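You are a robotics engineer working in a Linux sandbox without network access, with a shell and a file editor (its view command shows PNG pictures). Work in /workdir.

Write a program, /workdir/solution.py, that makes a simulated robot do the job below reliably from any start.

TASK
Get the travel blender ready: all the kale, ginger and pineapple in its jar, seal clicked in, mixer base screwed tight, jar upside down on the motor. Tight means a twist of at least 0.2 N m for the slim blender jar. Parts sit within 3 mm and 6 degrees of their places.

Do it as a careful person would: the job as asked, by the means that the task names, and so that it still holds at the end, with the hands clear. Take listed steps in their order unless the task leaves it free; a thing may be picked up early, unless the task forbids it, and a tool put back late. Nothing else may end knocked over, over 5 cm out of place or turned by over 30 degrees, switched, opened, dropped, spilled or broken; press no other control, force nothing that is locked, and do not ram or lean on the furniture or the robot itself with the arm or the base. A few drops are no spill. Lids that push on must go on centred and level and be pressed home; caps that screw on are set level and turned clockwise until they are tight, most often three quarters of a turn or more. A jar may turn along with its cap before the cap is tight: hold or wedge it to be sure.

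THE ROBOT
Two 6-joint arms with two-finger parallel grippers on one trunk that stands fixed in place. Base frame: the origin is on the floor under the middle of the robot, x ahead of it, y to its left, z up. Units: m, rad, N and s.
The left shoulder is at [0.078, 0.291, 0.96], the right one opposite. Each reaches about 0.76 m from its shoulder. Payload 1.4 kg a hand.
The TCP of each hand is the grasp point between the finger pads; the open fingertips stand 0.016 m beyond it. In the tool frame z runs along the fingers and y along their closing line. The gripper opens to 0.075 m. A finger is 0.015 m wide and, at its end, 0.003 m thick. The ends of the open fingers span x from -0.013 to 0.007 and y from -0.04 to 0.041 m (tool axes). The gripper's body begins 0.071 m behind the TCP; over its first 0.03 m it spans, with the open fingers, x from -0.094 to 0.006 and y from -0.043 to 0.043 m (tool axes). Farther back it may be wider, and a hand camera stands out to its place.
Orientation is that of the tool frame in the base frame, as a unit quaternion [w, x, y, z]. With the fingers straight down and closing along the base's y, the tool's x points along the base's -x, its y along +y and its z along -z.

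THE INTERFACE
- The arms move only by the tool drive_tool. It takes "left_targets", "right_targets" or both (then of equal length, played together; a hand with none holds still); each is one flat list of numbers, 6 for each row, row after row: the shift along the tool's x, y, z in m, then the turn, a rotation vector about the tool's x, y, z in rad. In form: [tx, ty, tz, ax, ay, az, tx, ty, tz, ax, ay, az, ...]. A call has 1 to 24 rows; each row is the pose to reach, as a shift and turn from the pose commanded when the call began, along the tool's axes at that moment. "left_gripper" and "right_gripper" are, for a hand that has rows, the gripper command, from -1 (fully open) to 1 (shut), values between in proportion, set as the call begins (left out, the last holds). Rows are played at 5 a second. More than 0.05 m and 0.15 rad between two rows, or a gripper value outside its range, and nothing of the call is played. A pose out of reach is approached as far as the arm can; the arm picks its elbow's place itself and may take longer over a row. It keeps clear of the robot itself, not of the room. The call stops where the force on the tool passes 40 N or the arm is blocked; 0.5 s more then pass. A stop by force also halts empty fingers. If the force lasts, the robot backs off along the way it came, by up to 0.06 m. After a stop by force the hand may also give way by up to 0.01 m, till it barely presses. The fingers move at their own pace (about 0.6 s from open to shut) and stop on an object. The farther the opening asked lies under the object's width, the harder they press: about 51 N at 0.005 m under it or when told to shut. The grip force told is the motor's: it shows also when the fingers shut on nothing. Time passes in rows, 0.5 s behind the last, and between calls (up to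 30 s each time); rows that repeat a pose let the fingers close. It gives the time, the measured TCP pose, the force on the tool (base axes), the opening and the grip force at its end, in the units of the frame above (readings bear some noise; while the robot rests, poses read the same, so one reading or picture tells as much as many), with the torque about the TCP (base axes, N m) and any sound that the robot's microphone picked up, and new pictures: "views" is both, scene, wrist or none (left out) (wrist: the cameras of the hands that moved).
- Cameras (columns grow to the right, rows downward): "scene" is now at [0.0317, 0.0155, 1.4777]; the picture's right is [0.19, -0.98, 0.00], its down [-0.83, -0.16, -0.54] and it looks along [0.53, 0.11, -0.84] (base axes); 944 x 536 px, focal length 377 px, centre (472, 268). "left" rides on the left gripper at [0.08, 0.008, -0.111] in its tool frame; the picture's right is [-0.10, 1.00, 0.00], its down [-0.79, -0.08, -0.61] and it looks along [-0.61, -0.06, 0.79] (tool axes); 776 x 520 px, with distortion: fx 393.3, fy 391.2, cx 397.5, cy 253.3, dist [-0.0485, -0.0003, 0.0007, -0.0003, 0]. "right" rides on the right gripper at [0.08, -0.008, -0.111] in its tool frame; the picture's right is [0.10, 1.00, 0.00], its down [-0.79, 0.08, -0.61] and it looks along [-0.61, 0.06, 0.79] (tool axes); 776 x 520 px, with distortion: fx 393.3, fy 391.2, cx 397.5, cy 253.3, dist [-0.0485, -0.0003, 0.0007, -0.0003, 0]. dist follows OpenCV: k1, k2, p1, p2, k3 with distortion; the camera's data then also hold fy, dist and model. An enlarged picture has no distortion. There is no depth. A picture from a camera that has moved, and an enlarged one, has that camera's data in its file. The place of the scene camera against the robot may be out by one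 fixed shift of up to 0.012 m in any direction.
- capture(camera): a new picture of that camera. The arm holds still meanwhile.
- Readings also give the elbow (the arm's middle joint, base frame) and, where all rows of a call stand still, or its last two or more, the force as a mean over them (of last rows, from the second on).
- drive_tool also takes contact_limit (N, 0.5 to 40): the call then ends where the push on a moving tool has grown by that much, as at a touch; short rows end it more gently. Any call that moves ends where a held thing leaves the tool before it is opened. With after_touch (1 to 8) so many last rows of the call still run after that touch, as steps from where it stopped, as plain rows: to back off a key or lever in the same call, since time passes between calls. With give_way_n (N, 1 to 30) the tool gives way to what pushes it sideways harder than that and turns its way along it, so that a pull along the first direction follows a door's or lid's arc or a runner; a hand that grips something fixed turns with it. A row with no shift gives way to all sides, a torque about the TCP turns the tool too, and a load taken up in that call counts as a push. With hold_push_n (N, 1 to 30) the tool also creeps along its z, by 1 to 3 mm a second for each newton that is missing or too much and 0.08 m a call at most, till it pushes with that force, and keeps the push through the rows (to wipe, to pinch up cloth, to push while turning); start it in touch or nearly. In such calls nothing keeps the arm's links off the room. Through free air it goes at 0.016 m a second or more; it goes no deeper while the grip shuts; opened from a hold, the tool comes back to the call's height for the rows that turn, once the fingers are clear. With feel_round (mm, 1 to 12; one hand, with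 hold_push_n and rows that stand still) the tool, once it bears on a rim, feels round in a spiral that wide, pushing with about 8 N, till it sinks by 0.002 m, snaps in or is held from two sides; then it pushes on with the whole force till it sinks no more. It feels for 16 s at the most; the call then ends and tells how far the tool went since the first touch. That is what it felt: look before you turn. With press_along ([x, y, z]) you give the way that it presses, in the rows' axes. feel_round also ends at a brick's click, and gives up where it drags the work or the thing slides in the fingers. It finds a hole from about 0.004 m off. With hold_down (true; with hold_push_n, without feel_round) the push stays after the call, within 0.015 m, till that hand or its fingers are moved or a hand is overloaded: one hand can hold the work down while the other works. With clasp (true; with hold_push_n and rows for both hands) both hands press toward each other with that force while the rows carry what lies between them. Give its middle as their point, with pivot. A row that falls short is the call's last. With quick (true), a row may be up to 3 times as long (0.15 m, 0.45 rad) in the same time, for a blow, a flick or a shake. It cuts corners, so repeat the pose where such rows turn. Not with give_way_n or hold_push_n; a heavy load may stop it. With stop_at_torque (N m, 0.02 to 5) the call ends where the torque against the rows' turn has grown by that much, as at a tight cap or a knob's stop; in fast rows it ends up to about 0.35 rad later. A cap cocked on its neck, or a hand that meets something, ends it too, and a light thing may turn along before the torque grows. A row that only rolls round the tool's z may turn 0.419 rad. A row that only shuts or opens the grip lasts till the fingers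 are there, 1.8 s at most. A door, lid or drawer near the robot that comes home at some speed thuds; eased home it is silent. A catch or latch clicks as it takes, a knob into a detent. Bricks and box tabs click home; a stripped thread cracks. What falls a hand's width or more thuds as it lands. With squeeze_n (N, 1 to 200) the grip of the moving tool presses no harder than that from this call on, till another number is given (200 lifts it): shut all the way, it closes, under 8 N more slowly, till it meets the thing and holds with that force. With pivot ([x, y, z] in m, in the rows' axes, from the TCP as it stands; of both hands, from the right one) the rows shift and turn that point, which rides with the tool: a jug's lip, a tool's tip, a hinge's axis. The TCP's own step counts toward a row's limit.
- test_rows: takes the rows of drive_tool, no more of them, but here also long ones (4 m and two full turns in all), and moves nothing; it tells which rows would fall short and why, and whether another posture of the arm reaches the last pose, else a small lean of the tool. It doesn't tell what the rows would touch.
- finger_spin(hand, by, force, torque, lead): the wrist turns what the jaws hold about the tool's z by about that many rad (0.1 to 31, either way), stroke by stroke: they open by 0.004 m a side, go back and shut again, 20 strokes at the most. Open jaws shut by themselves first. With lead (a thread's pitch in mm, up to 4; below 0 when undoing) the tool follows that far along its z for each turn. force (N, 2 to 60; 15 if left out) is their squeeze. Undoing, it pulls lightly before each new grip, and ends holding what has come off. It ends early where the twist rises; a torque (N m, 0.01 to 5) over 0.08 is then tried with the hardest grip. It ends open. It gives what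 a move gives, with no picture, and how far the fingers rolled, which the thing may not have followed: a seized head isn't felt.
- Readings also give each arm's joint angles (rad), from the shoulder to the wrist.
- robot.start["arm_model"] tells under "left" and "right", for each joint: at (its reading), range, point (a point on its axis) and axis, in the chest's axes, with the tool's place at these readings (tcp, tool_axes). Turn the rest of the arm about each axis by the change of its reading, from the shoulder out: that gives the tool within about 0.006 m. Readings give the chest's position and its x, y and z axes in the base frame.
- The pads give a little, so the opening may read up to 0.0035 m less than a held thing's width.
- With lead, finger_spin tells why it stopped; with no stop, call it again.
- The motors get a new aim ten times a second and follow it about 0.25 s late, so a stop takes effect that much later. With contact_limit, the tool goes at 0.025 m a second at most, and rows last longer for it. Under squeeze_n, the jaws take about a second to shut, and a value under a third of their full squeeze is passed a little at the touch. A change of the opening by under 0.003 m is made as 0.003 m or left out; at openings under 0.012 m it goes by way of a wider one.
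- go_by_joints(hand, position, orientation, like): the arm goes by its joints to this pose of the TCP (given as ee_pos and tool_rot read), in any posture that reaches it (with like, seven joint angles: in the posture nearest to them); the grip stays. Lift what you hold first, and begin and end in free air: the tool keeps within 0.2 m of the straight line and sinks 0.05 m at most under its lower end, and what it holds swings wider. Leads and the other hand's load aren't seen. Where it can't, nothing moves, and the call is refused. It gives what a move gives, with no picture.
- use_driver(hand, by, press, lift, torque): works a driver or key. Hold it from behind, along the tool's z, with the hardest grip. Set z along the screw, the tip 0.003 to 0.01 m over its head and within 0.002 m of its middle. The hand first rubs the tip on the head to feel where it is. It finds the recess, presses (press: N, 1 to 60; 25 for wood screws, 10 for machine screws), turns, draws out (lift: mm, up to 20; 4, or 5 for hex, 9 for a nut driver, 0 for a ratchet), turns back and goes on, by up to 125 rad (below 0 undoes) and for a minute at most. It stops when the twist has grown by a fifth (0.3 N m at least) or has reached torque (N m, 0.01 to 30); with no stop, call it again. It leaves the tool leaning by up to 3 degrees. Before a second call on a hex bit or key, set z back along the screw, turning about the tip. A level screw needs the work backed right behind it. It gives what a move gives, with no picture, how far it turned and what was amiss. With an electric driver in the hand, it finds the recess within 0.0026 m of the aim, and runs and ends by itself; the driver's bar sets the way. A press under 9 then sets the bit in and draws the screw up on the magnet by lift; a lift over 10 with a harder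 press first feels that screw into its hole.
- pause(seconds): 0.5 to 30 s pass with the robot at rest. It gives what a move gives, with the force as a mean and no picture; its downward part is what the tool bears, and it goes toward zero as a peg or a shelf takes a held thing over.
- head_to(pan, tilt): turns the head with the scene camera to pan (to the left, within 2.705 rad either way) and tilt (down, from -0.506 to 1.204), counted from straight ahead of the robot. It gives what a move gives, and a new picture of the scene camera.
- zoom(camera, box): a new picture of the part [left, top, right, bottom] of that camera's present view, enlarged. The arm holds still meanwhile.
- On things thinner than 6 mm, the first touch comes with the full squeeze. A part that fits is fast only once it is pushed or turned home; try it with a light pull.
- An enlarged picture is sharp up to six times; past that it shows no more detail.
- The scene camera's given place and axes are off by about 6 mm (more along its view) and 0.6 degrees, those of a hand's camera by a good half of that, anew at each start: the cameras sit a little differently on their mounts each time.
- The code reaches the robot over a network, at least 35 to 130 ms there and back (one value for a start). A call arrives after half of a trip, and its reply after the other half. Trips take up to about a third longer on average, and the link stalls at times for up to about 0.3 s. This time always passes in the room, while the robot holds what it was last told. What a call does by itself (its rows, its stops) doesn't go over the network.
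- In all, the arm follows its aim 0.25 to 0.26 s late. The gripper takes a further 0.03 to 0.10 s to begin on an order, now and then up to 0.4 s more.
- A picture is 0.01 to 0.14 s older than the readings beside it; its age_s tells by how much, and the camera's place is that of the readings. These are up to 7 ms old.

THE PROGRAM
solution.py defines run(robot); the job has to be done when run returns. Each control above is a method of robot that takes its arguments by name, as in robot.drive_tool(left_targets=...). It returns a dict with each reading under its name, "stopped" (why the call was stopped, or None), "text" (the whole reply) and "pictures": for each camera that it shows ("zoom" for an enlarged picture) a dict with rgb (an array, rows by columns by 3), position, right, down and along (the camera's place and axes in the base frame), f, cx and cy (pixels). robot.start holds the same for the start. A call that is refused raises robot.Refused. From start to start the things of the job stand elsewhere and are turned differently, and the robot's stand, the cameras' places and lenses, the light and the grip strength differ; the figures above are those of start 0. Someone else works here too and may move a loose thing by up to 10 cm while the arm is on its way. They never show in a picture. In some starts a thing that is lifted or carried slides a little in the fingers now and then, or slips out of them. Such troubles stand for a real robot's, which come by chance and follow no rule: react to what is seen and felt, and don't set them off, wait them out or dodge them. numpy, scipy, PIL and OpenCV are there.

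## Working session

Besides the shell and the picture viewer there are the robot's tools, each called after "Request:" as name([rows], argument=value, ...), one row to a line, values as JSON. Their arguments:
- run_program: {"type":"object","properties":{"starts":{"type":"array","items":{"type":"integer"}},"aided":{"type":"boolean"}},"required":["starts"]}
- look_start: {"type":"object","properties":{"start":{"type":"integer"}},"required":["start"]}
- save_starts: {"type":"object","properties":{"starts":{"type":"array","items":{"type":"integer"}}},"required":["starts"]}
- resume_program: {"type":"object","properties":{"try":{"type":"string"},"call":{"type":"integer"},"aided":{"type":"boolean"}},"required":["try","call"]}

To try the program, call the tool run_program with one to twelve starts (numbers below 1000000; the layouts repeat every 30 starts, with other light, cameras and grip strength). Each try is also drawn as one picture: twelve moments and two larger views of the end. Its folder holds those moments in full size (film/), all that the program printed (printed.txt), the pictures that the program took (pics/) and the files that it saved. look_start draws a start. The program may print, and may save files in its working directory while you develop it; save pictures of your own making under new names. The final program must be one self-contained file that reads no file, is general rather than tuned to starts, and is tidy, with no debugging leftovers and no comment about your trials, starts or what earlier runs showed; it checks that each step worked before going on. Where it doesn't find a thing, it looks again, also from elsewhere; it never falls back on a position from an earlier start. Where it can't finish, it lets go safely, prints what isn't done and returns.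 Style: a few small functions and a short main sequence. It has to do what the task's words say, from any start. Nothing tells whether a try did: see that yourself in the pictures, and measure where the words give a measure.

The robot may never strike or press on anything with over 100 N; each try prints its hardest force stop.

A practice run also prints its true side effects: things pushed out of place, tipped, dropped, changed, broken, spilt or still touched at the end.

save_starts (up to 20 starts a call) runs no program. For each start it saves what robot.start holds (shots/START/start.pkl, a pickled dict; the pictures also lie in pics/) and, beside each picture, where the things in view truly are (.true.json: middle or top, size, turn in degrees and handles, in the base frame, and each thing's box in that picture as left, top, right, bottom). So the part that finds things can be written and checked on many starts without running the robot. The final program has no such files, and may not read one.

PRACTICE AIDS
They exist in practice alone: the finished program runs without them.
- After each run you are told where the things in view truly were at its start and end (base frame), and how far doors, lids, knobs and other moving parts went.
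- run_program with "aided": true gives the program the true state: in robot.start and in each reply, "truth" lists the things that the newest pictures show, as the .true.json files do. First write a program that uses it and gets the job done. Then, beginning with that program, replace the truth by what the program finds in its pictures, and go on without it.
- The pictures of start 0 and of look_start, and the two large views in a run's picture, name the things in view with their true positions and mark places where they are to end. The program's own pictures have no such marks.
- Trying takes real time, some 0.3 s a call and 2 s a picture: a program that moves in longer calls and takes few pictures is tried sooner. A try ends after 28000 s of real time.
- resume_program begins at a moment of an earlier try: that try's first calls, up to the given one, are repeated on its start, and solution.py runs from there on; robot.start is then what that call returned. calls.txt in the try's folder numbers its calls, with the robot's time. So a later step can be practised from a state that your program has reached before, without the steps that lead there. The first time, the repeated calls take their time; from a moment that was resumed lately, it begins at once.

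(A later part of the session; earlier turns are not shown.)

```bash
cd /workdir/dev && cat p4_room.py p5_calibration.py p6_motion.py
```

```text
# ---------------------------------------------------------------- the table and what stands round it

MAP_LOW, MAP_HIGH, MAP_STEP = (0.1, -0.8), (1.0, 0.7), 0.0015


def box(T, low, high, corner=0.0):
    """A box with rounded upright edges, by its corners in the frame T: the way into its own frame, its half size, the rounding."""
    return inv(T @ shift(*np.add(low, high) / 2)), np.subtract(high, low) / 2, corner


def box_distance(points, into, half, corner):
    local = (into[:3, :3] @ points.reshape(-1, 3).T + into[:3, 3:]).reshape(3, *points.shape[:-1])
    x, y, z = abs(local[0]) - half[0] + corner, abs(local[1]) - half[1] + corner, abs(local[2]) - half[2]
    level = np.sqrt(x.clip(0) ** 2 + y.clip(0) ** 2) + np.maximum(x, y).clip(max=0) - corner
    return np.sqrt(level.clip(0) ** 2 + z.clip(0) ** 2) + np.maximum(level, z).clip(max=0)


def largest(mask):
    _, labels, stats, _ = cv2.connectedComponentsWithStats(mask.astype(np.uint8))
    return labels == 1 + np.r_[stats[1:, 4], 0].argmax()


def grain(light, mask, fine, coarse):
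    """The pattern of the wood between two scales."""
    mask = mask.astype(np.float32)
    fine, coarse = (blur(light * mask, s) / (blur(mask, s) + 1e-4) for s in (fine, coarse))
    return np.tanh((fine - coarse) / 0.03) * mask


def plank_direction(points, pattern):
    """The heading across the planks: seen from there the pattern lines up best."""
    headings = np.arange(-1.2, 1.2, 0.004)
    lines = [np.bincount(np.int32((points[:, :2] @ [np.cos(h), np.sin(h)] + 2) / 0.003), pattern) for h in headings]
    return headings[np.argmax([np.sum(line ** 2) for line in lines])]


def find_leaflets(feet, frame):
    """Boxes for the leaning leaflets, from points where paper starts behind wood."""
    boxes = []
    while len(feet) > 40 and len(boxes) < 4:
        turns = frame @ spin(np.arange(-0.4, 0.4, 0.01))
        depth = np.rint(apply(inv(turns), feet)[..., 0] / 0.006).astype(int)
        votes = np.array([np.bincount(d.clip(0, 299), minlength=300) for d in depth])
        k, at = np.unravel_index(votes.argmax(), votes.shape)
        if votes[k, at] < 40:
            break
        ends = np.percentile(apply(inv(turns[k]), feet[depth[k] == at])[:, 1], [2, 98])
        sheet = turns[k] @ shift(at * 0.006) @ pose(rot([0, 0.45, 0]))
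        boxes.append(box(sheet, (-0.003, ends[0] - 0.02, 0), (0.2, ends[1] + 0.02, 0.3)))
        feet = feet[abs(depth[k] - at) > 3]
    return boxes


class Room:
    """The table, the walls, the leaflets, the pack and the chopping board, as the head camera shows them."""

    def __init__(self, view):
        ground = grid(MAP_LOW, MAP_HIGH, MAP_STEP)
        wood = view.sample("wood", ground) > 0.9
        top = largest(grow(grow(wood, -4), 4))
        pattern = grain(view.sample("light", ground), top, 1.5, 8)
        self.frame = shift(z=TABLE) @ spin(plank_direction(ground[top][::3], pattern[top][::3]))
        (self.front, right), (back, _) = np.percentile(apply(inv(self.frame), ground[top])[:, :2], [0.02, 99.98], 0)
        self.table = box(self.frame, (self.front, right, -0.2), (back, 2, 0))
        self.boxes = [box(self.frame, (-2, right - 0.5, -1), (2, right - 0.003, 2)), box(self.frame, (back, -2, -1), (2, 2, 2))]
        inside = box_distance(ground - 0.1 * UP, *self.table) < -0.004
        grey = grow(grow(view.sample("grey", ground) > 0.5, -8), 8)
        before = view.sample("grey", ground - 0.012 * self.frame[:3, 0]) < 0.3
        self.boxes += find_leaflets(ground[grey & ~grow(grey, -1) & before & inside], self.frame)
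        pack = ground[largest(view.sample("yellow", ground + 0.036 * UP) * inside * self.is_open(ground) > 1)]
        if len(pack) > 900:
            (x, y), size, angle = cv2.minAreaRect(pack[:, :2].astype(np.float32))
            half = np.add(size, 0.03) / 2
            self.boxes.append(box(shift(x, y, TABLE) @ spin(np.radians(angle)), (*-half, 0), (*half, 0.038)))
        self.board = self.find_board(view)
        self.wood_round = cv2.distanceTransform(np.uint8(grow(grow(top, 12), -12)), cv2.DIST_L2, 3) * MAP_STEP
        self.ground = self.surface(ground).astype(np.float32)
        self.bare = inside & (abs(box_distance(ground, *self.board)) > 0.012) & self.is_open(ground)

    def is_open(self, points):
        """Whether the points of the table's plane lie on it, clear of what stands there for good."""
        clear = np.min([box_distance(points, *b) for b in self.boxes], 0) > 0.008
        return clear & (box_distance(points - 0.1 * UP, *self.table) < 0)

    def find_board(self, view):
        spots = self.spots(0.003, 0.07)
        yaw = bearing(self.frame[:3, 1])
        _, T = search(view, "board", spots[spots[:, 0] < 0.65], 5, (yaw - 0.2, yaw + 0.2))[0]
        return box(T, (-0.115, -0.075, -0.1), (0.115, 0.075, BOARD), 0.015)

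    def spots(self, step=0.004, margin=0.01):
        """Places where something may stand."""
        points = grid(MAP_LOW, MAP_HIGH, step).reshape(-1, 3)
        return points[self.is_open(points) & (box_distance(points - 0.1 * UP, *self.table) < -margin)]

    def flat_round(self, points):
        """How far bare, level wood reaches round the points."""
        cells = np.clip(np.int32((points[..., :2] - MAP_LOW) / MAP_STEP), 0, np.subtract(self.wood_round.shape, 1))
        points = points * [1, 1, 0] + (TABLE - 0.045) * UP
        edges = abs(box_distance(points, *self.board)), -box_distance(points - 0.055 * UP, *self.table) - 0.02
        return np.min([*edges, self.wood_round[cells[..., 0], cells[..., 1]]], 0)

    def surface(self, points):
        """The points moved down or up onto the table or the board."""
        points = points * [1, 1, 0] + TABLE * UP
        return points + (box_distance(points, *self.board) < 0)[..., None] * BOARD * UP
# ---------------------------------------------------------------- calibration by the grain of the table

SLACK = np.repeat([0.003, 0.0007], 3)
HEAD_SPREAD = np.repeat([0.008, 0.006], 3)
ARM_SPREAD = np.r_[0.008, 0.01, 0.01, 0.05, 0.05, 0.05, np.repeat([0.004, 0.0025, 0.004], 3), 0.01, 0.003, 0.003]
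TIP_CORNERS = np.array([[0.005, -0.0396, 0.016], [0.005, 0.0396, 0.016]])


def patterns(views, poses, ground, bare, scales):
    """The grain on the ground as each view shows it, and where both see bare wood."""
    for view, T in zip(views, poses):
        bare = bare & (view.sample("wood", ground, T) > 0.99)
    return *(grain(view.sample("light", ground, T), bare, *scales) for view, T in zip(views, poses)), bare


def align_roughly(view, head, guesses, ground, bare):
    """The guess of the camera's pose that suits the head camera's map best, shifted along the table to fit."""
    ground, bare, margin = ground[::2, ::2], bare[::2, ::2], 14
    mapped = np.pad(patterns([head], [head.T], ground, bare, (1, 4))[0], margin)
    found = []
    for T in guesses:
        seen, mask = patterns([view], [T], ground, bare, (1, 4))
        scores = cv2.matchTemplate(mapped, seen, cv2.TM_CCORR) / np.sqrt(mask.sum() + 1)
        steps = np.subtract(np.unravel_index(scores.argmax(), scores.shape), margin)
        found.append((scores.max(), shift(*steps * 2 * MAP_STEP) @ T))
    return max(found, key=lambda f: f[0])[1]


def align(view, head, T, ground, bare):
    """The poses of both cameras at which their pictures of the grain agree, the weights of that finding, and its quality."""
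    poses, stiffness = np.array([T, head.T]), np.diag(np.repeat([100, 300, 400, 600], 3))
    for scales in [(3, 9)] * 3 + [(2, 6)] * 3 + [(1.1, 4)] * 6:
        a, b, mask = patterns([view, head], poses, ground, bare, scales)
        a, b = (p / np.sqrt(blur(p * p, 9) + 1e-3) for p in (a, b))
        likeness = blur(a * b, 9)
        used = grow(mask, -1) & (likeness > 0)
        gx, gy = (g[used] for g in np.gradient((a + b) / 2, MAP_STEP))
        columns = []
        for sign, pose_ in zip((1, -1), poses):
            ray = ground[used] - pose_[:3, 3]
            slope = sign * vector(gx, gy, -(gx * ray[:, 0] + gy * ray[:, 1]) / ray[:, 2])
            columns += [np.cross(ray, slope), slope]
        weight = (likeness / np.sqrt(1 + (a - b) ** 2))[used, None] / 4
        J, miss = np.hstack(columns) * weight, (a - b)[used] * weight[:, 0]
        poses = nudge(poses, 1.5 * np.linalg.solve(J.T @ J + stiffness ** 2, J.T @ miss).reshape(2, 6))
    weights = np.linalg.qr(np.r_[np.c_[J[:, :6], J], np.eye(18)[:6] / SLACK[:, None], np.zeros((12, 18))], mode="r")[6:, 6:]
    return poses, weights, np.sum(likeness[mask]) / (mask.sum() + 1500)


def find_fingertips(views, mount):
    """The rays to the open fingers' outermost corners, which are dark in all the pictures."""
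    light, lens = np.percentile([view.map("light") for view in views], 70, 0), views[0]
    tips = []
    for u, v in np.int32(lens.project(TIP_CORNERS, mount)):
        patch = cv2.resize(np.exp(light[v - 25:v + 25, u - 25:u + 25]), None, fx=4, fy=4)
        rows, columns = np.nonzero(largest(patch < np.percentile(patch, [3, 70]).mean()))
        end = rows < rows.min() + 12
        tips.append(np.array([columns[end].mean(), rows[end].mean() - 7]) / 4 + (u - 25.375, v - 25.375))
    return cv2.undistortPoints((np.array(tips)[:, None] - lens.centre) / lens.f, np.eye(3), lens.dist)[:, 0]


class Calibration:
    """The errors of the head camera's place and, for each arm, of its joints, its camera's mount and its stand."""

    def __init__(self, head, mounts):
        self.nominal_head, self.mounts, self.matches = head, mounts, {hand: [] for hand in SIDE}
        self.fingertips = {}
        self.spread = np.r_[HEAD_SPREAD, ARM_SPREAD, ARM_SPREAD]
        self.x = self.prior = 0 * self.spread
        self.covariance = np.diag(self.spread ** 2)

    def errors(self, hand, x=None):
        joint, mount, stand = np.reshape((self.x if x is None else x)[6:], (2, 3, 6))[int(hand == "right")]
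        return joint, twist(mount), twist(stand, np.array([0.06, 0.3 * SIDE[hand], 0.96]))

    def head(self, x=None):
        return nudge(self.nominal_head, (self.x if x is None else x)[:6])

    def links(self, hand, q, x=None):
        joint, _, stand = self.errors(hand, x)
        return [stand @ link for link in chain(hand, q + joint)]

    def camera(self, hand, q, x=None):
        return self.links(hand, q, x)[-1] @ self.mounts[hand] @ self.errors(hand, x)[1]

    def joints(self, hand, T):
        """The joint readings at which the tool is truly at T, and the least margin to a joint's limit."""
        joint, _, stand = self.errors(hand)
        q, stretch = joints(hand, inv(stand) @ T)
        q = q - joint
        return q, np.minimum(np.minimum(q - LOW, HIGH - q).min(-1), stretch)

    def misfit(self, x):
        misses = [(x - self.prior) / self.spread]
        for hand in SIDE:
            if self.matches[hand]:
                q, poses, weights = map(np.array, zip(*self.matches[hand]))
                miss = np.einsum("nij,nj->ni", weights, np.c_[offset(self.camera(hand, q, x), poses[:, 0]), offset(self.head(x), poses[:, 1])])
                misses.append((miss / (1 + np.sum(miss ** 2, 1, keepdims=True) / 25) ** 0.25).ravel())
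        for hand, rays in self.fingertips.items():
            tips = apply(inv(self.mounts[hand] @ self.errors(hand, x)[1]), TIP_CORNERS)
            misses.append((tips[:, :2] / tips[:, 2:] - rays).ravel() / 0.0018)
        return np.concatenate(misses)

    def add(self, hand, q, view, head, room):
        """Matches a picture of a hand camera to the head camera's map and, if it fits, learns from it."""
        near = room.bare & (view.sample("wood", room.ground) > 0) & (norm(room.ground - view.T[:3, 3]) < 0.5)
        if near.sum() < 2000:
            return
        window = tuple(slice(i.min(), i.max()) for i in np.nonzero(grow(near, 12)))
        ground, bare = room.ground[window], room.bare[window]
        draws = RANDOM.multivariate_normal(self.x, self.covariance, (40, 20, 8, 2)[min(len(self.matches[hand]), 3)])
        T = align_roughly(view, head, [view.T] + [self.camera(hand, q, x) for x in draws], ground, bare)
        poses, weights, quality = align(view, head, T, ground, bare)
        if quality > 0.3:
            self.matches[hand].append((q, poses, weights))
            self.adjust()
            return self.matches[hand][-1]

    def adjust(self):
        for _ in range(3):
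            miss = self.misfit(self.x)
            J = np.transpose([self.misfit(self.x + step) - miss for step in 1e-6 * np.eye(len(self.x))]) / 1e-6
            self.covariance = inv(J.T @ J)
            self.x = self.x - self.covariance @ J.T @ miss

    def fix_head(self):
        """From now on the head camera's pose stays, so that places once measured stay true."""
        self.prior[:6], self.spread[:6] = self.x[:6], 1e-6

    def matched_camera(self, hand, q, poses, weights):
        """The camera's pose with what one match tells beyond the model."""
        T = self.camera(hand, q)
        miss = weights @ np.r_[offset(T, poses[0]), offset(self.head(), poses[1])]
        return nudge(T, -SLACK ** 2 * (weights[:, :6].T @ miss))
# ---------------------------------------------------------------- moving without touching anything

# Spheres (x, y, z, radius) round a finger, from its pad outward, and round the hand and the links of the arm.
FINGER = np.array([[0.003, 0.002, 0.0135, 0.0025], [-0.003, 0.002, 0.0135, 0.0025], [-0.002, 0.003, 0.002, 0.007], [-0.001, 0.005, -0.013, 0.007],
                   [-0.013, 0.004, -0.013, 0.007], [-0.004, 0.008, -0.028, 0.01], [-0.022, 0.007, -0.028, 0.01], [-0.006, 0.014, -0.045, 0.013],
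                   [-0.034, 0.012, -0.045, 0.013], [-0.006, 0.012, -0.063, 0.013], [-0.006, 0.032, -0.063, 0.013], [-0.035, 0.03, -0.063, 0.015],
                   [-0.056, 0.012, -0.061, 0.014], [-0.056, 0.03, -0.063, 0.014], [-0.078, 0.008, -0.065, 0.013], [-0.078, 0.028, -0.065, 0.013]])
PALM = np.array([[x, y, -0.082, 0.018] for x in (-0.01, -0.044, -0.078) for y in (-0.03, 0, 0.03)]
                + [[-0.078, 0, -0.1, 0.024], [-0.044, 0, -0.11, 0.037], [-0.044, 0, -0.14, 0.037], [0.01, 0, -0.121, 0.013],
                   [0.035, 0, -0.121, 0.013], [0.06, 0, -0.121, 0.013], [0.086, 0, -0.119, 0.021]])
LINKS = (np.array([[0, 0, z, 0.05] for z in (0.1, 0.18, 0.264)]),
         np.array([[0, 0, z, 0.048] for z in (0.06, 0.12, 0.18, 0.252)]),
         np.array([[0, 0, 0.035, 0.042], [0, 0, 0.074, 0.045], [-0.04, 0, 0.074, 0.045], [-0.075, 0, 0.074, 0.043]]))
PLATFORM = box(np.eye(4), (-0.3, -0.43, 0.76), (0.162, 0.43, 0.875))
FOOD = {"kale": 3, "pineapple": 3, "ginger": 1}
SIZES = {"kale": (0.016, BITE), "ginger": (0.015, BITE), "pineapple": (0.016, BITE), "ring": (RING_R, RING_H), "rest": (0.052, REST),
         "base": (BASE_R, BASE_H), "jar": (JAR_R, JAR_H), "motor": (0.044, MOTOR_H), "blender": (JAR_R, BLENDER_H)}


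class Thing:
    """Something to handle, with the pose of the middle of its foot: in the base frame or, while it is held, in the tool's."""

    def __init__(self, kind, T):
        self.kind, self.T, (self.radius, self.height) = kind, T, SIZES[kind]

    @property
    def at(self):
        return self.T[:3, 3]

    def box(self):
        return box(self.T, (-self.radius, -self.radius, 0), (self.radius, self.radius, self.height), self.radius)

    def spheres(self):
        r = min(self.height / 2, 0.012)
        points = lathe(*[(max(self.radius - r, 0), z) for z in np.linspace(r, self.height - r, int(self.height / 0.03) + 1)])[::8]
        return np.c_[apply(self.T, points), np.full(len(points), r)]


def steps_along(hand, path, pace):
    """Postures along a path of postures, so close together that each can be a row."""
    steps = []
    for a, b in zip(path, path[1:]):
        moves = chain(hand, np.linspace(a, b, 9))[-1]
        size = 8 * (norm(offset(moves[1:], moves[:-1]).reshape(-1, 2, 3)) / [0.13, 0.04]).max()
        steps += list(np.linspace(a, b, int(max(size, abs(b - a).max() / 0.18) / pace) + 2)[1:])
    return steps


class Rig:
    """The robot, with its calibration and what it knows of the things round it."""

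    def __init__(self, robot):
        self.robot, self.state = robot, dict(robot.start)
        mounts = {hand: inv(chain(hand, self.q(hand))[-1]) @ camera_pose(robot.start["pictures"][hand]) for hand in SIDE}
        self.calibration = Calibration(None, mounts)
        self.room, self.head, self.lens, self.wood, self.heard = None, None, None, {}, ""
        self.things, self.doubted, self.held = [], [], dict.fromkeys(SIDE)
        self.expected = {"motor": 1, "jar": 1, "base": 1, "ring": 1, **FOOD}

    def do(self, control, **arguments):
        reply = getattr(self.robot, control)(**arguments)
        self.state.update(reply)
        self.heard += str(reply.get("heard", ""))
        return reply

    def all(self, *kinds):
        return [thing for thing in self.things if thing.kind in kinds]

    def the(self, kind):
        return self.all(kind)[0]

    def q(self, hand):
        return np.delete(self.state[hand + "_joint angles"], 2)

    def tool(self, hand):
        return self.calibration.links(hand, self.q(hand))[-1]

    def opening(self, hand):
        return self.state[hand + "_opening"]

    def spheres(self, hand, q, opening=None, ignore=()):
        """The centres and radii of the spheres round an arm and its load at the postures q."""
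        finger = FINGER + [0, (self.opening(hand) if opening is None else opening) / 2, 0, 0]
        load = [self.held[hand].spheres()] if self.held[hand] not in (None, *ignore) else []
        parts = [*LINKS, np.concatenate([PALM, finger, finger * [1, -1, 1, 1], *load])]
        centres = [apply(T, part[:, :3]) for T, part in zip(self.calibration.links(hand, q), parts)]
        return np.concatenate(centres, -2), np.concatenate(parts)[:, 3]

    def gaps(self, hand, q, opening=None, ignore=(), other=None):
        """How far each sphere keeps from everything, with the other arm where it is or at `other`; and the radii."""
        points, radii = self.spheres(hand, q, opening, ignore)
        boxes = [self.room.table, self.room.board, PLATFORM, *self.room.boxes] + [t.box() for t in self.things if t not in ignore]
        others, sizes = self.spheres(OTHER[hand], self.q(OTHER[hand]) if other is None else other, None, ignore)
        squares = norm(points)[..., None] ** 2 + norm(others)[..., None, :] ** 2 - 2 * points @ np.swapaxes(others, -1, -2)
        return np.min([box_distance(points, *b) for b in boxes] + [(np.sqrt(abs(squares)) - sizes).min(-1)], 0) - radii, radii

    def clearance(self, hand, q):
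        return self.gaps(hand, q)[0].min(-1)

    def ease(self, hand, poses):
        """How far the joints keep from their limits at all the poses in each column: 1 at best, below 0 out of reach."""
        return np.minimum(self.calibration.joints(hand, np.array(poses))[1].min(0) / 0.2, 1)

    def comfort(self, hand, poses, opening=None, ignore=(), other=PARK, limit=1.0):
        """Like `ease`, but also counts the room round the arm. Only some hundred of the likeliest columns are rated."""
        score = np.minimum(self.ease(hand, poses), limit)
        tried = np.argsort(-score - RANDOM.uniform(0, 0.5 * np.clip(score.max(), 0, 1), len(score)))[:250]
        rated, other = np.full(len(score), -99.0), np.broadcast_to(other, (len(score), 6))[tried]
        for stage in poses:
            gaps, radii = self.gaps(hand, self.calibration.joints(hand, stage[tried])[0], opening, ignore, other)
            score[tried] = np.minimum(score[tried], (gaps / np.minimum(0.7 * radii, 0.02)).min(-1))
        rated[tried] = score[tried]
        return rated

    def route(self, hand, goal):
        """A short, free path of postures to the goal."""
        start = self.q(hand)
        needed = np.minimum(self.clearance(hand, np.array([start, goal])), 0.018) - 0.003

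        def is_free(a, b):
            q = np.linspace(a, b, int(abs(b - a).max() / 0.025) + 2)
            rising = [least + 0.04 * norm(q - end) for least, end in zip(needed, (start, goal))]
            return all(self.clearance(hand, q) > np.minimum(0.015, np.minimum(*rising)))

        if is_free(start, goal):
            return [goal]
        swerve = RANDOM.normal(size=(400, 6)) * RANDOM.uniform(0.05, 0.6, (400, 1)) * [1, 1, 1, 0.2, 0.2, 0.2]
        swerve[:, 3] -= swerve[:, 1] + swerve[:, 2]
        stops = np.clip(start + RANDOM.uniform(-0.2, 1.2, (400, 1)).clip(0, 1) * (goal - start) + swerve, LOW, HIGH)
        stops = stops[self.clearance(hand, stops) > 0.02]
        firsts, lasts = [], []
        for stop in sorted(stops, key=lambda q: norm(q - start) + norm(q - goal))[:120]:
            first, last = is_free(start, stop), is_free(stop, goal)
            firsts, lasts = firsts + [stop] * first, lasts + [stop] * last
            pairs = [(stop, b) for b in lasts[-6:] if first] + [(a, stop) for a in firsts[-6:] if last]
            for a, b in sorted(pairs, key=lambda pair: norm(pair[0] - pair[1])):
                if is_free(a, b):
                    return [a, goal] if a is b else [a, b, goal]
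        raise Failed(f"there is no free way for the {hand} arm")

    def rows(self, hand, poses, opening=None, **options):
        """One call of drive_tool, with the poses given in the tool's own frame."""
        options[hand + "_targets"] = np.c_[poses[:, :3, 3], rotvec(poses[:, :3, :3])].ravel().tolist()
        if opening is not None:
            options[hand + "_gripper"] = float(np.clip(1 - 2 * opening / FULL_OPENING, -1, 1))
        return self.do("drive_tool", **options)

    def follow(self, hand, path, pace=1.0, **options):
        """Drives through the postures; fails where the arm is stopped."""
        while len(path):
            steps = steps_along(hand, [self.q(hand), *path], pace)
            reply = self.rows(hand, inv(chain(hand, self.q(hand))[-1]) @ chain(hand, np.array(steps[:24]))[-1], **options)
            if reply["stopped"]:
                raise Failed(f"the {hand} arm was stopped: {reply['stopped']}")
            path, pace = steps[24:], 1.1

    def travel(self, hand, goal, opening=None):
        """Moves on a free path to a posture or a pose of the tool."""
        if opening is not None and abs(opening - self.opening(hand)) > 0.003:
            self.grip(hand, opening)
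        self.follow(hand, self.route(hand, goal if goal.ndim == 1 else self.calibration.joints(hand, goal)[0]))

    def line(self, hand, A, B):
        """The postures on the straight way from A to B."""
        q, margin = self.calibration.joints(hand, between(A, B, int((norm(offset(B, A).reshape(2, 3)) / [0.1, 0.02]).max()) + 1))
        if margin.min() < -0.03:
            raise Failed(f"the {hand} arm cannot reach")
        return q

    def move(self, hand, T, pace=1.0, within=None, **options):
        """Moves the tool straight to T and, if asked, corrects until it is within so many metres of it."""
        self.follow(hand, self.line(hand, self.tool(hand), T), pace, **options)
        for _ in range(3):
            if within and norm(offset(T, self.tool(hand)) * [0.1, 0.1, 0.1, 1, 1, 1]) > within:
                self.follow(hand, self.line(hand, self.tool(hand), T))

    def press(self, hand, force, rows=6, **options):
        """Lowers the tool till it bears down with that force."""
        return self.rows(hand, np.tile(np.eye(4), (rows, 1, 1)), hold_push_n=force, press_along=(-self.tool(hand)[2, :3]).tolist(), **options)

    def grip(self, hand, opening, force=200):
        self.rows(hand, np.eye(4)[None], opening, squeeze_n=force)
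        return self.opening(hand)
```

```bash
cd /workdir/dev && cat p7_looking.py p8_handling.py
```

```text
# ---------------------------------------------------------------- looking

SURE = {"kale": 0.68, "ginger": 0.55, "pineapple": 0.68, "ring": 0.5, "base": 0.35, "jar": 0.3, "blender": 0.3, "motor": 0.5}
OUTLOOKS = np.array([[0.04, 0.1, 1.72, 1.32, 0.96, 0.04], [0.39, 0.09, 1.53, 1.22, 1.44, -0.93], [0.51, -0.42, 2.21, 0.79, 1.71, -0.6],
                     [0.83, -0.07, 2.25, 0.39, 2.07, -1.36], [1.1, 0.75, 1.19, 1.28, 2.3, -1.55], [0.88, 0.39, 1.19, 1.3, 1.74, 1.52],
                     [0.27, 0.44, 1.49, 1.06, 1.15, 1.03], [0.27, -0.24, 2.38, 0.39, 0.98, 1.68]])


def overview(rig):
    """A sharp picture of the whole table from the head."""
    wide = rig.lens = rig.do("capture", camera="scene")["pictures"]["scene"]
    size = 0.9 * wide["f"] * np.divide(wide["rgb"].shape[1::-1], wide["rgb"].shape[1])
    corners = [np.array([wide["cx"] - 0.75 * wide["f"], wide["cy"]]) + (size - 4) * (i, j) for i in (0, 1) for j in (-1, 0)]
    tiles = [rig.do("zoom", camera="scene", box=np.int32([*c, *(c + size)]).tolist())["pictures"]["zoom"] for c in corners]
    return View(stitch([wide] + tiles), rig.calibration.head())


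def close_up(rig, thing):
    """An enlarged picture of a thing from the head."""
    x, y, z = apply(inv(rig.head.T) @ thing.T, [0, 0, thing.height / 2])
    lens = rig.lens
    size = np.array(lens["rgb"].shape[1::-1])
    half = size / size[1] * lens["f"] * 0.14 / z
    middle = np.clip(lens["f"] * np.array([x, y]) / z + (lens["cx"], lens["cy"]), half, size - half)
    picture = rig.do("zoom", camera="scene", box=np.int32([*(middle - half), *(middle + half)]).tolist())["pictures"]["zoom"]
    return View(picture, rig.head.T, rig.head.wood)


def look(rig, hand):
    """A picture of the hand's camera, placed by the table's grain where enough of that shows."""
    picture, q = rig.do("capture", camera=hand)["pictures"][hand], rig.q(hand)
    view = View(picture, rig.calibration.camera(hand, q), rig.wood[hand])
    match = rig.calibration.add(hand, q, view, rig.head, rig.room)
    if match:
        view.T, rig.wood[hand] = rig.calibration.matched_camera(hand, *match), view.wood
    return view


def calibrate(rig):
    """Parks the arms, maps the table with the head camera and has both hands look at it from many sides."""
    for hand in SIDE:
        rig.follow(hand, [PARK], opening=FULL_OPENING)
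    rig.calibration.nominal_head = camera_pose(rig.do("head_to", pan=0.0, tilt=1.0)["pictures"]["scene"])
    rig.head = overview(rig)
    rig.room, rig.wood = Room(rig.head), dict.fromkeys(SIDE, rig.head.wood)
    for hand in SIDE:
        views = []
        for q in OUTLOOKS[rig.clearance(hand, OUTLOOKS) > 0.03]:
            rig.travel(hand, q)
            views.append(look(rig, hand))
        if len(rig.calibration.matches[hand]) < 4:
            raise Failed(f"the {hand} camera could not be matched to the table")
        rig.calibration.fingertips[hand] = find_fingertips(views, rig.calibration.mounts[hand])
        rig.travel(hand, PARK)
    rig.calibration.adjust()
    rig.calibration.fix_head()
    rig.head.T = rig.calibration.head()
    rig.room = Room(rig.head)


def park(rig, *hands):
    for hand in sorted(hands or SIDE, key=lambda hand: -rig.tool(hand)[2, 3]):
        if abs(rig.q(hand) - PARK).max() > 0.1:
            rig.travel(hand, PARK)


def in_sight(rig, eye, spots):
    """Whether no tall thing stands between the eye and each spot."""
    rays = np.linspace(spots + 0.012 * UP, eye, 40)[:20]
    return np.all([spots[:, 2] > 0] + [box_distance(rays, *t.box()).min(0) > 0.008 for t in rig.things if t.height > 0.03], 0)


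def in_view(rig, view, thing):
    """Whether a picture that was just taken shows nearly all of a thing."""
    points, eye = thing.spheres()[:, :3], view.T[:3, 3]
    rays = np.linspace(points, eye + 0.04 * unit(points - eye), 80)
    gaps = [box_distance(rays, *t.box()) for t in rig.things if t is not thing and t.height > 0.02]
    for centres, radii in (rig.spheres(hand, rig.q(hand)) for hand in SIDE):
        gaps.append((norm(rays[:, :, None] - centres) - radii).min(-1))
    framed = abs(view.project(points) / view.rgb.shape[1::-1] - 0.5).max(1) < 0.46
    return np.mean(framed & (np.min(gaps, (0, 1)) > 0)) > 0.85


def viewpoints(rig):
    """Yields a picture from the head, then pictures from the hands: first those that show the most of what was hidden."""
    park(rig)
    rig.head = overview(rig)
    yield rig.head
    spots = rig.room.spots(0.012)
    spots = spots[~in_sight(rig, rig.head.T[:3, 3], spots)]
    shown = {}
    for hand in SIDE:
        for q in OUTLOOKS[rig.clearance(hand, OUTLOOKS) > 0.03]:
            T = rig.calibration.camera(hand, q)
            x, y, z = apply(inv(T), spots).T
            shown[hand, tuple(q)] = (abs(x) < 0.85 * z) & (abs(y + 0.33 * z) < 0.25 * z) & in_sight(rig, T[:3, 3], spots)
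    while shown:
        hand, q = max(shown, key=lambda key: shown[key].sum())
        seen = shown.pop((hand, q))
        shown = {key: mask & ~seen for key, mask in shown.items()}
        rig.travel(hand, np.array(q))
        view = look(rig, hand)
        rig.travel(hand, PARK)
        yield view


def measure(view, thing):
    """How sure the view is of a standing thing near its supposed place (1 or more: sure), and its pose by that view."""
    score, T = fit([view], SHAPES[thing.kind], thing.T, [0, 0, 0.15 * (thing.kind in FOOD), 0.003, 0.003, 0])
    return score / SURE[thing.kind], T


def sight(rig, view, kind, count):
    """Adds what the view shows of a kind to the known things, till there are so many."""
    spots = rig.room.surface(rig.room.spots(0.004))
    spots = spots[in_sight(rig, view.T[:3, 3], spots)] if kind in FOOD else spots
    lying = spots + REST * UP if kind == "ring" else spots
    for score, T in search(view, kind, lying, count + 2 * (kind in FOOD), (0, np.pi / 2) if kind in FOOD else None):
        thing = Thing(kind, T)
        others = [t for t in rig.things + rig.doubted if t.kind != "rest" or kind == "ginger"]
        if score < SURE[kind] or len(rig.all(kind)) >= count or any(norm((t.at - thing.at)[:2]) < t.radius + thing.radius - 0.012 for t in others):
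            continue
        if view is rig.head or not in_view(rig, rig.head, thing) or measure(rig.head, thing)[0] > 0.75:
            rig.things.append(thing)
            rig.things += [Thing("rest", shift(*rig.room.surface(thing.at)))] * (kind == "ring" and not rig.all("rest"))


def survey(rig):
    """Finds anew all that should stand on the table."""
    rig.things = rig.all("rest")
    for view in viewpoints(rig):
        for kind, count in rig.expected.items():
            if len(rig.all(kind)) < count:
                sight(rig, view, kind, count)
        missing = [kind for kind, count in rig.expected.items() if len(rig.all(kind)) < count]
        if not missing:
            return
    rig.doubted = []
    raise Failed(f"the {missing[0]} was not found")


def check_neighbours(rig, views, thing):
    for other in rig.all(*SURE):
        scores = [contrast(view, SHAPES[other.kind], other.T, other.T[None], 0.003)[0] for view in views if other is not thing and in_view(rig, view, other)]
        if scores and max(scores) < 0.4 * SURE[other.kind]:
            raise Failed(f"the {other.kind} has been moved")


def confirm(rig, hand, thing):
    """Measures a standing thing again from close by and gives the correction; fails if it or a neighbour has been moved."""
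    views = [look(rig, hand), close_up(rig, thing)]
    check_neighbours(rig, views, thing)
    sure, T = max((measure(view, thing) for view in views[:1 + (thing.height > 0.1)]), key=lambda found: found[0])
    if sure < 0.8:
        rig.doubted += [thing] * (thing.kind in FOOD)
        raise Failed(f"the {thing.kind} is not where it was seen")
    moved, thing.T = shift(*(T[:3, 3] - thing.at)), T
    return moved

# ---------------------------------------------------------------- taking, setting down and handing over

FLIP = pose(rot([np.pi, 0, 0]))
BACK, LIFT = shift(z=-0.06), shift(z=0.04)
ANY_TURN, WORK_AREA = (-np.pi, np.pi), ((0.2, 0.55), (-0.35, 0.35))
Grip = namedtuple("Grip", "slants heights rolls depth opening squeeze width")
GRIPS = {"ring": Grip((0.1, 1.1), (0, 0), (-0.4, 0.4), 0.0165, 0.019, 12, 0.005),
         "base": Grip((0, 1.0), (0.02, 0.022), (0, 0), 0.006, FULL_OPENING, 30, 0.059),
         "jar": Grip((0.7, 1.6), (0.06, 0.12), (0, 0), 0.006, FULL_OPENING, 40, 0.059),
         "blender": Grip((0.7, 1.6), (0.075, 0.12), (0, 0), 0.006, FULL_OPENING, 45, 0.059),
         **dict.fromkeys(FOOD, Grip((0, 1.0), (0.0115, 0.015), (-1.8, 1.8), 0.009, 0.044, 4.5, 0.022))}


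def choose(rate, *ranges):
    """Tries values within the ranges at random, then round the best ones. Gives what `rate` tells of the best: its score comes first."""
    low, high = np.transpose(ranges)
    tries = RANDOM.uniform(low, high, (2000 * len(ranges), len(ranges)))
    for spread in (0.07, 0.03, 0.012, 0.005, 0):
        results = rate(*tries.T)
        order = np.argsort(-results[0])
        if results[0].max() > 0.9 or results[0].max() < -60 * spread:
            break
        tries = np.r_[tries[order[:8]], tries[order[:8].repeat(24)] + spread * (high - low) * RANDOM.normal(size=(192, len(ranges)))].clip(low, high)
    return [result[order[0]] for result in results]


def either_hand(rate, *ranges):
    """Like `choose`, for the hand that does it best, which is given right after the score."""
    (score, *results), hand = max(((choose(partial(rate, hand), *ranges), hand) for hand in SIDE), key=lambda found: found[0][0])
    return score, hand, *results


def insist(choice, what):
    if choice[0] <= 0:
        raise Failed(f"there is no room to {what}")
    return choice[1:]


def ways_to_hold(kind):
    return ANY_TURN, *GRIPS[kind][:3]


def hold(kind, heading, slant, height, roll):
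    """Poses of the tool round a thing, in its own frame, and how well each is liked."""
    T = pose(aim(heading, slant, roll * (kind in FOOD)), vector(0, 0, height))
    liking = 1 - 0.15 * (slant - GRIPS[kind].slants[0]) * (kind != "jar") - 0.6 * abs(T[:, 2, 1])
    if kind == "pineapple":
        liking -= 0.5 * np.sin(2 * bearing(T[:, :3, 1])) ** 2
    if kind == "ring":
        wall = spin(heading + roll + np.sign(roll) * np.pi / 2)[:, :3, 0] * (RING_R + RING_HOLE) / 2
        T, liking = shift(*wall.T) @ shift(z=0.005 * np.sin(slant)) @ T, liking - abs(roll)
    return T @ shift(z=-GRIPS[kind].depth), liking.clip(0.1)


def reach(rig, hand, thing, *places, limit=1.0):
    """The comfort with which the hand can be at the grasps, come to them and lift the thing there."""
    stages = [stage for G in places for stage in (G, G @ BACK, LIFT @ G)]
    return rig.comfort(hand, stages, GRIPS[thing.kind].opening, [thing] + rig.all("rest") * (thing.kind == "ring"), limit=limit)


def best_grasp(rig, hand, thing):
    def rate(*way):
        H, liking = hold(thing.kind, *way)
        return reach(rig, hand, thing, thing.T @ H) * liking, thing.T @ H

    return choose(rate, *ways_to_hold(thing.kind))


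def close_on(rig, hand, thing, G):
    """Goes the last of the way to the grasp G and shuts the fingers on the thing; gives its pose in the tool's frame."""
    grip = GRIPS[thing.kind]
    rig.move(hand, G @ shift(z=-0.006), 0.6, within=0.002)
    rig.move(hand, G, 0.4, within=0.001)
    grasped = inv(rig.tool(hand)) @ thing.T
    if abs(rig.grip(hand, 0, grip.squeeze) - grip.width) > min(0.007, grip.width / 2):
        rig.grip(hand, grip.opening)
        rig.move(hand, G @ BACK, 0.6)
        raise Failed(f"the fingers did not close on the {thing.kind}")
    grasped[1, 3] = (inv(G) @ thing.T)[1, 3]
    return grasped


def grasp(rig, hand, thing, G):
    """Goes to a standing thing, looks at it once more and takes hold of it."""
    park(rig, OTHER[hand])
    rig.travel(hand, G @ BACK, GRIPS[thing.kind].opening)
    G = confirm(rig, hand, thing) @ G
    rig.held[hand], thing.T = thing, close_on(rig, hand, thing, G)
    rig.things.remove(thing)


def take(rig, hand, thing, G):
    grasp(rig, hand, thing, G)
    rig.move(hand, LIFT @ rig.tool(hand), 0.6)


def let_go(rig, hand, way=BACK):
    """Opens the fingers and draws them back."""
    thing, rig.held[hand] = rig.held[hand], None
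    rig.grip(hand, GRIPS[thing.kind].opening)
    rig.move(hand, rig.tool(hand) @ way, 0.6)


def leave(rig, hand):
    """Lets go of a thing that stands on the table."""
    thing = rig.held[hand]
    T = rig.tool(hand) @ thing.T
    thing.T = shift(*rig.room.surface(T[:3, 3])) @ spin(bearing(T[:3, 0]))
    rig.things.append(thing)
    let_go(rig, hand)


def set_down(rig, hand, G):
    rig.travel(hand, LIFT @ G)
    rig.move(hand, shift(z=0.005) @ G, 0.5, within=0.0015)
    rig.press(hand, 2)
    leave(rig, hand)


def footing(rig, thing, x, y):
    """The places on the table or the board, and how well the thing can stand at each: level, with room round it."""
    spots = rig.room.surface(vector(x, y, 0))
    room = np.min([box_distance(spots, *b) for b in rig.room.boxes + [t.box() for t in rig.things if t is not thing]], 0)
    return spots, np.minimum((rig.room.flat_round(spots) - 0.033) / 0.008, (room - 0.04) / 0.05)


def relocate(rig, thing, spot):
    """Moves a thing to another place on the table."""
    def rate(hand, turn, *way):
        H, liking = hold(thing.kind, *way)
        here, there = thing.T @ H, shift(*spot) @ spin(turn) @ H
        return reach(rig, hand, thing, here, there) * liking, here, there

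    hand, here, there = insist(either_hand(rate, ANY_TURN, *ways_to_hold(thing.kind)), f"move the {thing.kind}")
    take(rig, hand, thing, here)
    set_down(rig, hand, there)


def put_down(rig, hand):
    """Stands a held thing on a free place, either way up."""
    thing = rig.held[hand]

    def rate(x, y, turn):
        spots, limit = footing(rig, thing, x, y)
        G = shift(*spots.T) @ spin(turn) @ way_up @ inv(thing.T)
        return rig.comfort(hand, [G, G @ BACK, LIFT @ G], GRIPS[thing.kind].opening, [thing], limit=limit), G

    way_up = np.eye(4) if thing.T[2, 2] < 0.2 else shift(z=thing.height) @ FLIP
    if abs((rig.tool(hand) @ thing.T)[2, 3] - rig.room.surface((rig.tool(hand) @ thing.T)[:3, 3])[2]) < 0.006:
        return leave(rig, hand)
    set_down(rig, hand, *insist(choose(rate, *WORK_AREA, ANY_TURN), f"put the {thing.kind} down"))


def free_hands(rig):
    """Draws the empty hands back from whatever they are near, and puts down what is still held."""
    rig.do("pause", seconds=1)
    for hand in SIDE:
        if rig.held[hand] and rig.opening(hand) < GRIPS[rig.held[hand].kind].width / 2:
            rig.held[hand] = None
        if not rig.held[hand]:
            if rig.clearance(hand, rig.q(hand)) < 0.01:
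                rig.grip(hand, rig.opening(hand) + 0.016)
                rig.move(hand, rig.tool(hand) @ shift(z=-0.04), 0.6)
            park(rig, hand)
    for hand in SIDE:
        if rig.held[hand]:
            put_down(rig, hand)


def hand_over(rig, giver, new_hold):
    """The other hand takes the held thing, with a hold given in the thing's frame and free to turn about its axis."""
    taker, thing = OTHER[giver], rig.held[giver]

    def rate(x, y, z, heading, slant, roll, turn):
        takes = pose(aim(-SIDE[taker] * heading, slant, roll), vector(x, y, z))
        gives = takes @ inv(thing.T @ spin(turn) @ new_hold)
        comfort = rig.comfort(giver, [gives, gives @ BACK], FULL_OPENING, limit=rig.ease(taker, [takes, takes @ BACK]))
        comfort = rig.comfort(taker, [takes, takes @ BACK], FULL_OPENING, [thing], rig.calibration.joints(giver, gives)[0], comfort)
        return comfort * (1.84 - z - 0.3 * abs(np.sum(takes[:, :3, 1] * gives[:, :3, 1], 1))), gives, takes, spin(turn) @ new_hold

    choice = choose(rate, (0.27, 0.48), (-0.12, 0.12), (0.84, 1.05), (0.3, 2.0), (0.2, 1.8), (-1.7, 1.7), ANY_TURN)
    gives, takes, new_hold = insist(choice, f"hand the {thing.kind} over")
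    rig.travel(giver, gives)
    rig.travel(taker, takes @ BACK, FULL_OPENING)
    offered = Thing(thing.kind, rig.tool(giver) @ thing.T)
    rig.held[taker] = Thing(thing.kind, close_on(rig, taker, offered, offered.T @ new_hold))
    let_go(rig, giver)
    park(rig, giver)
```

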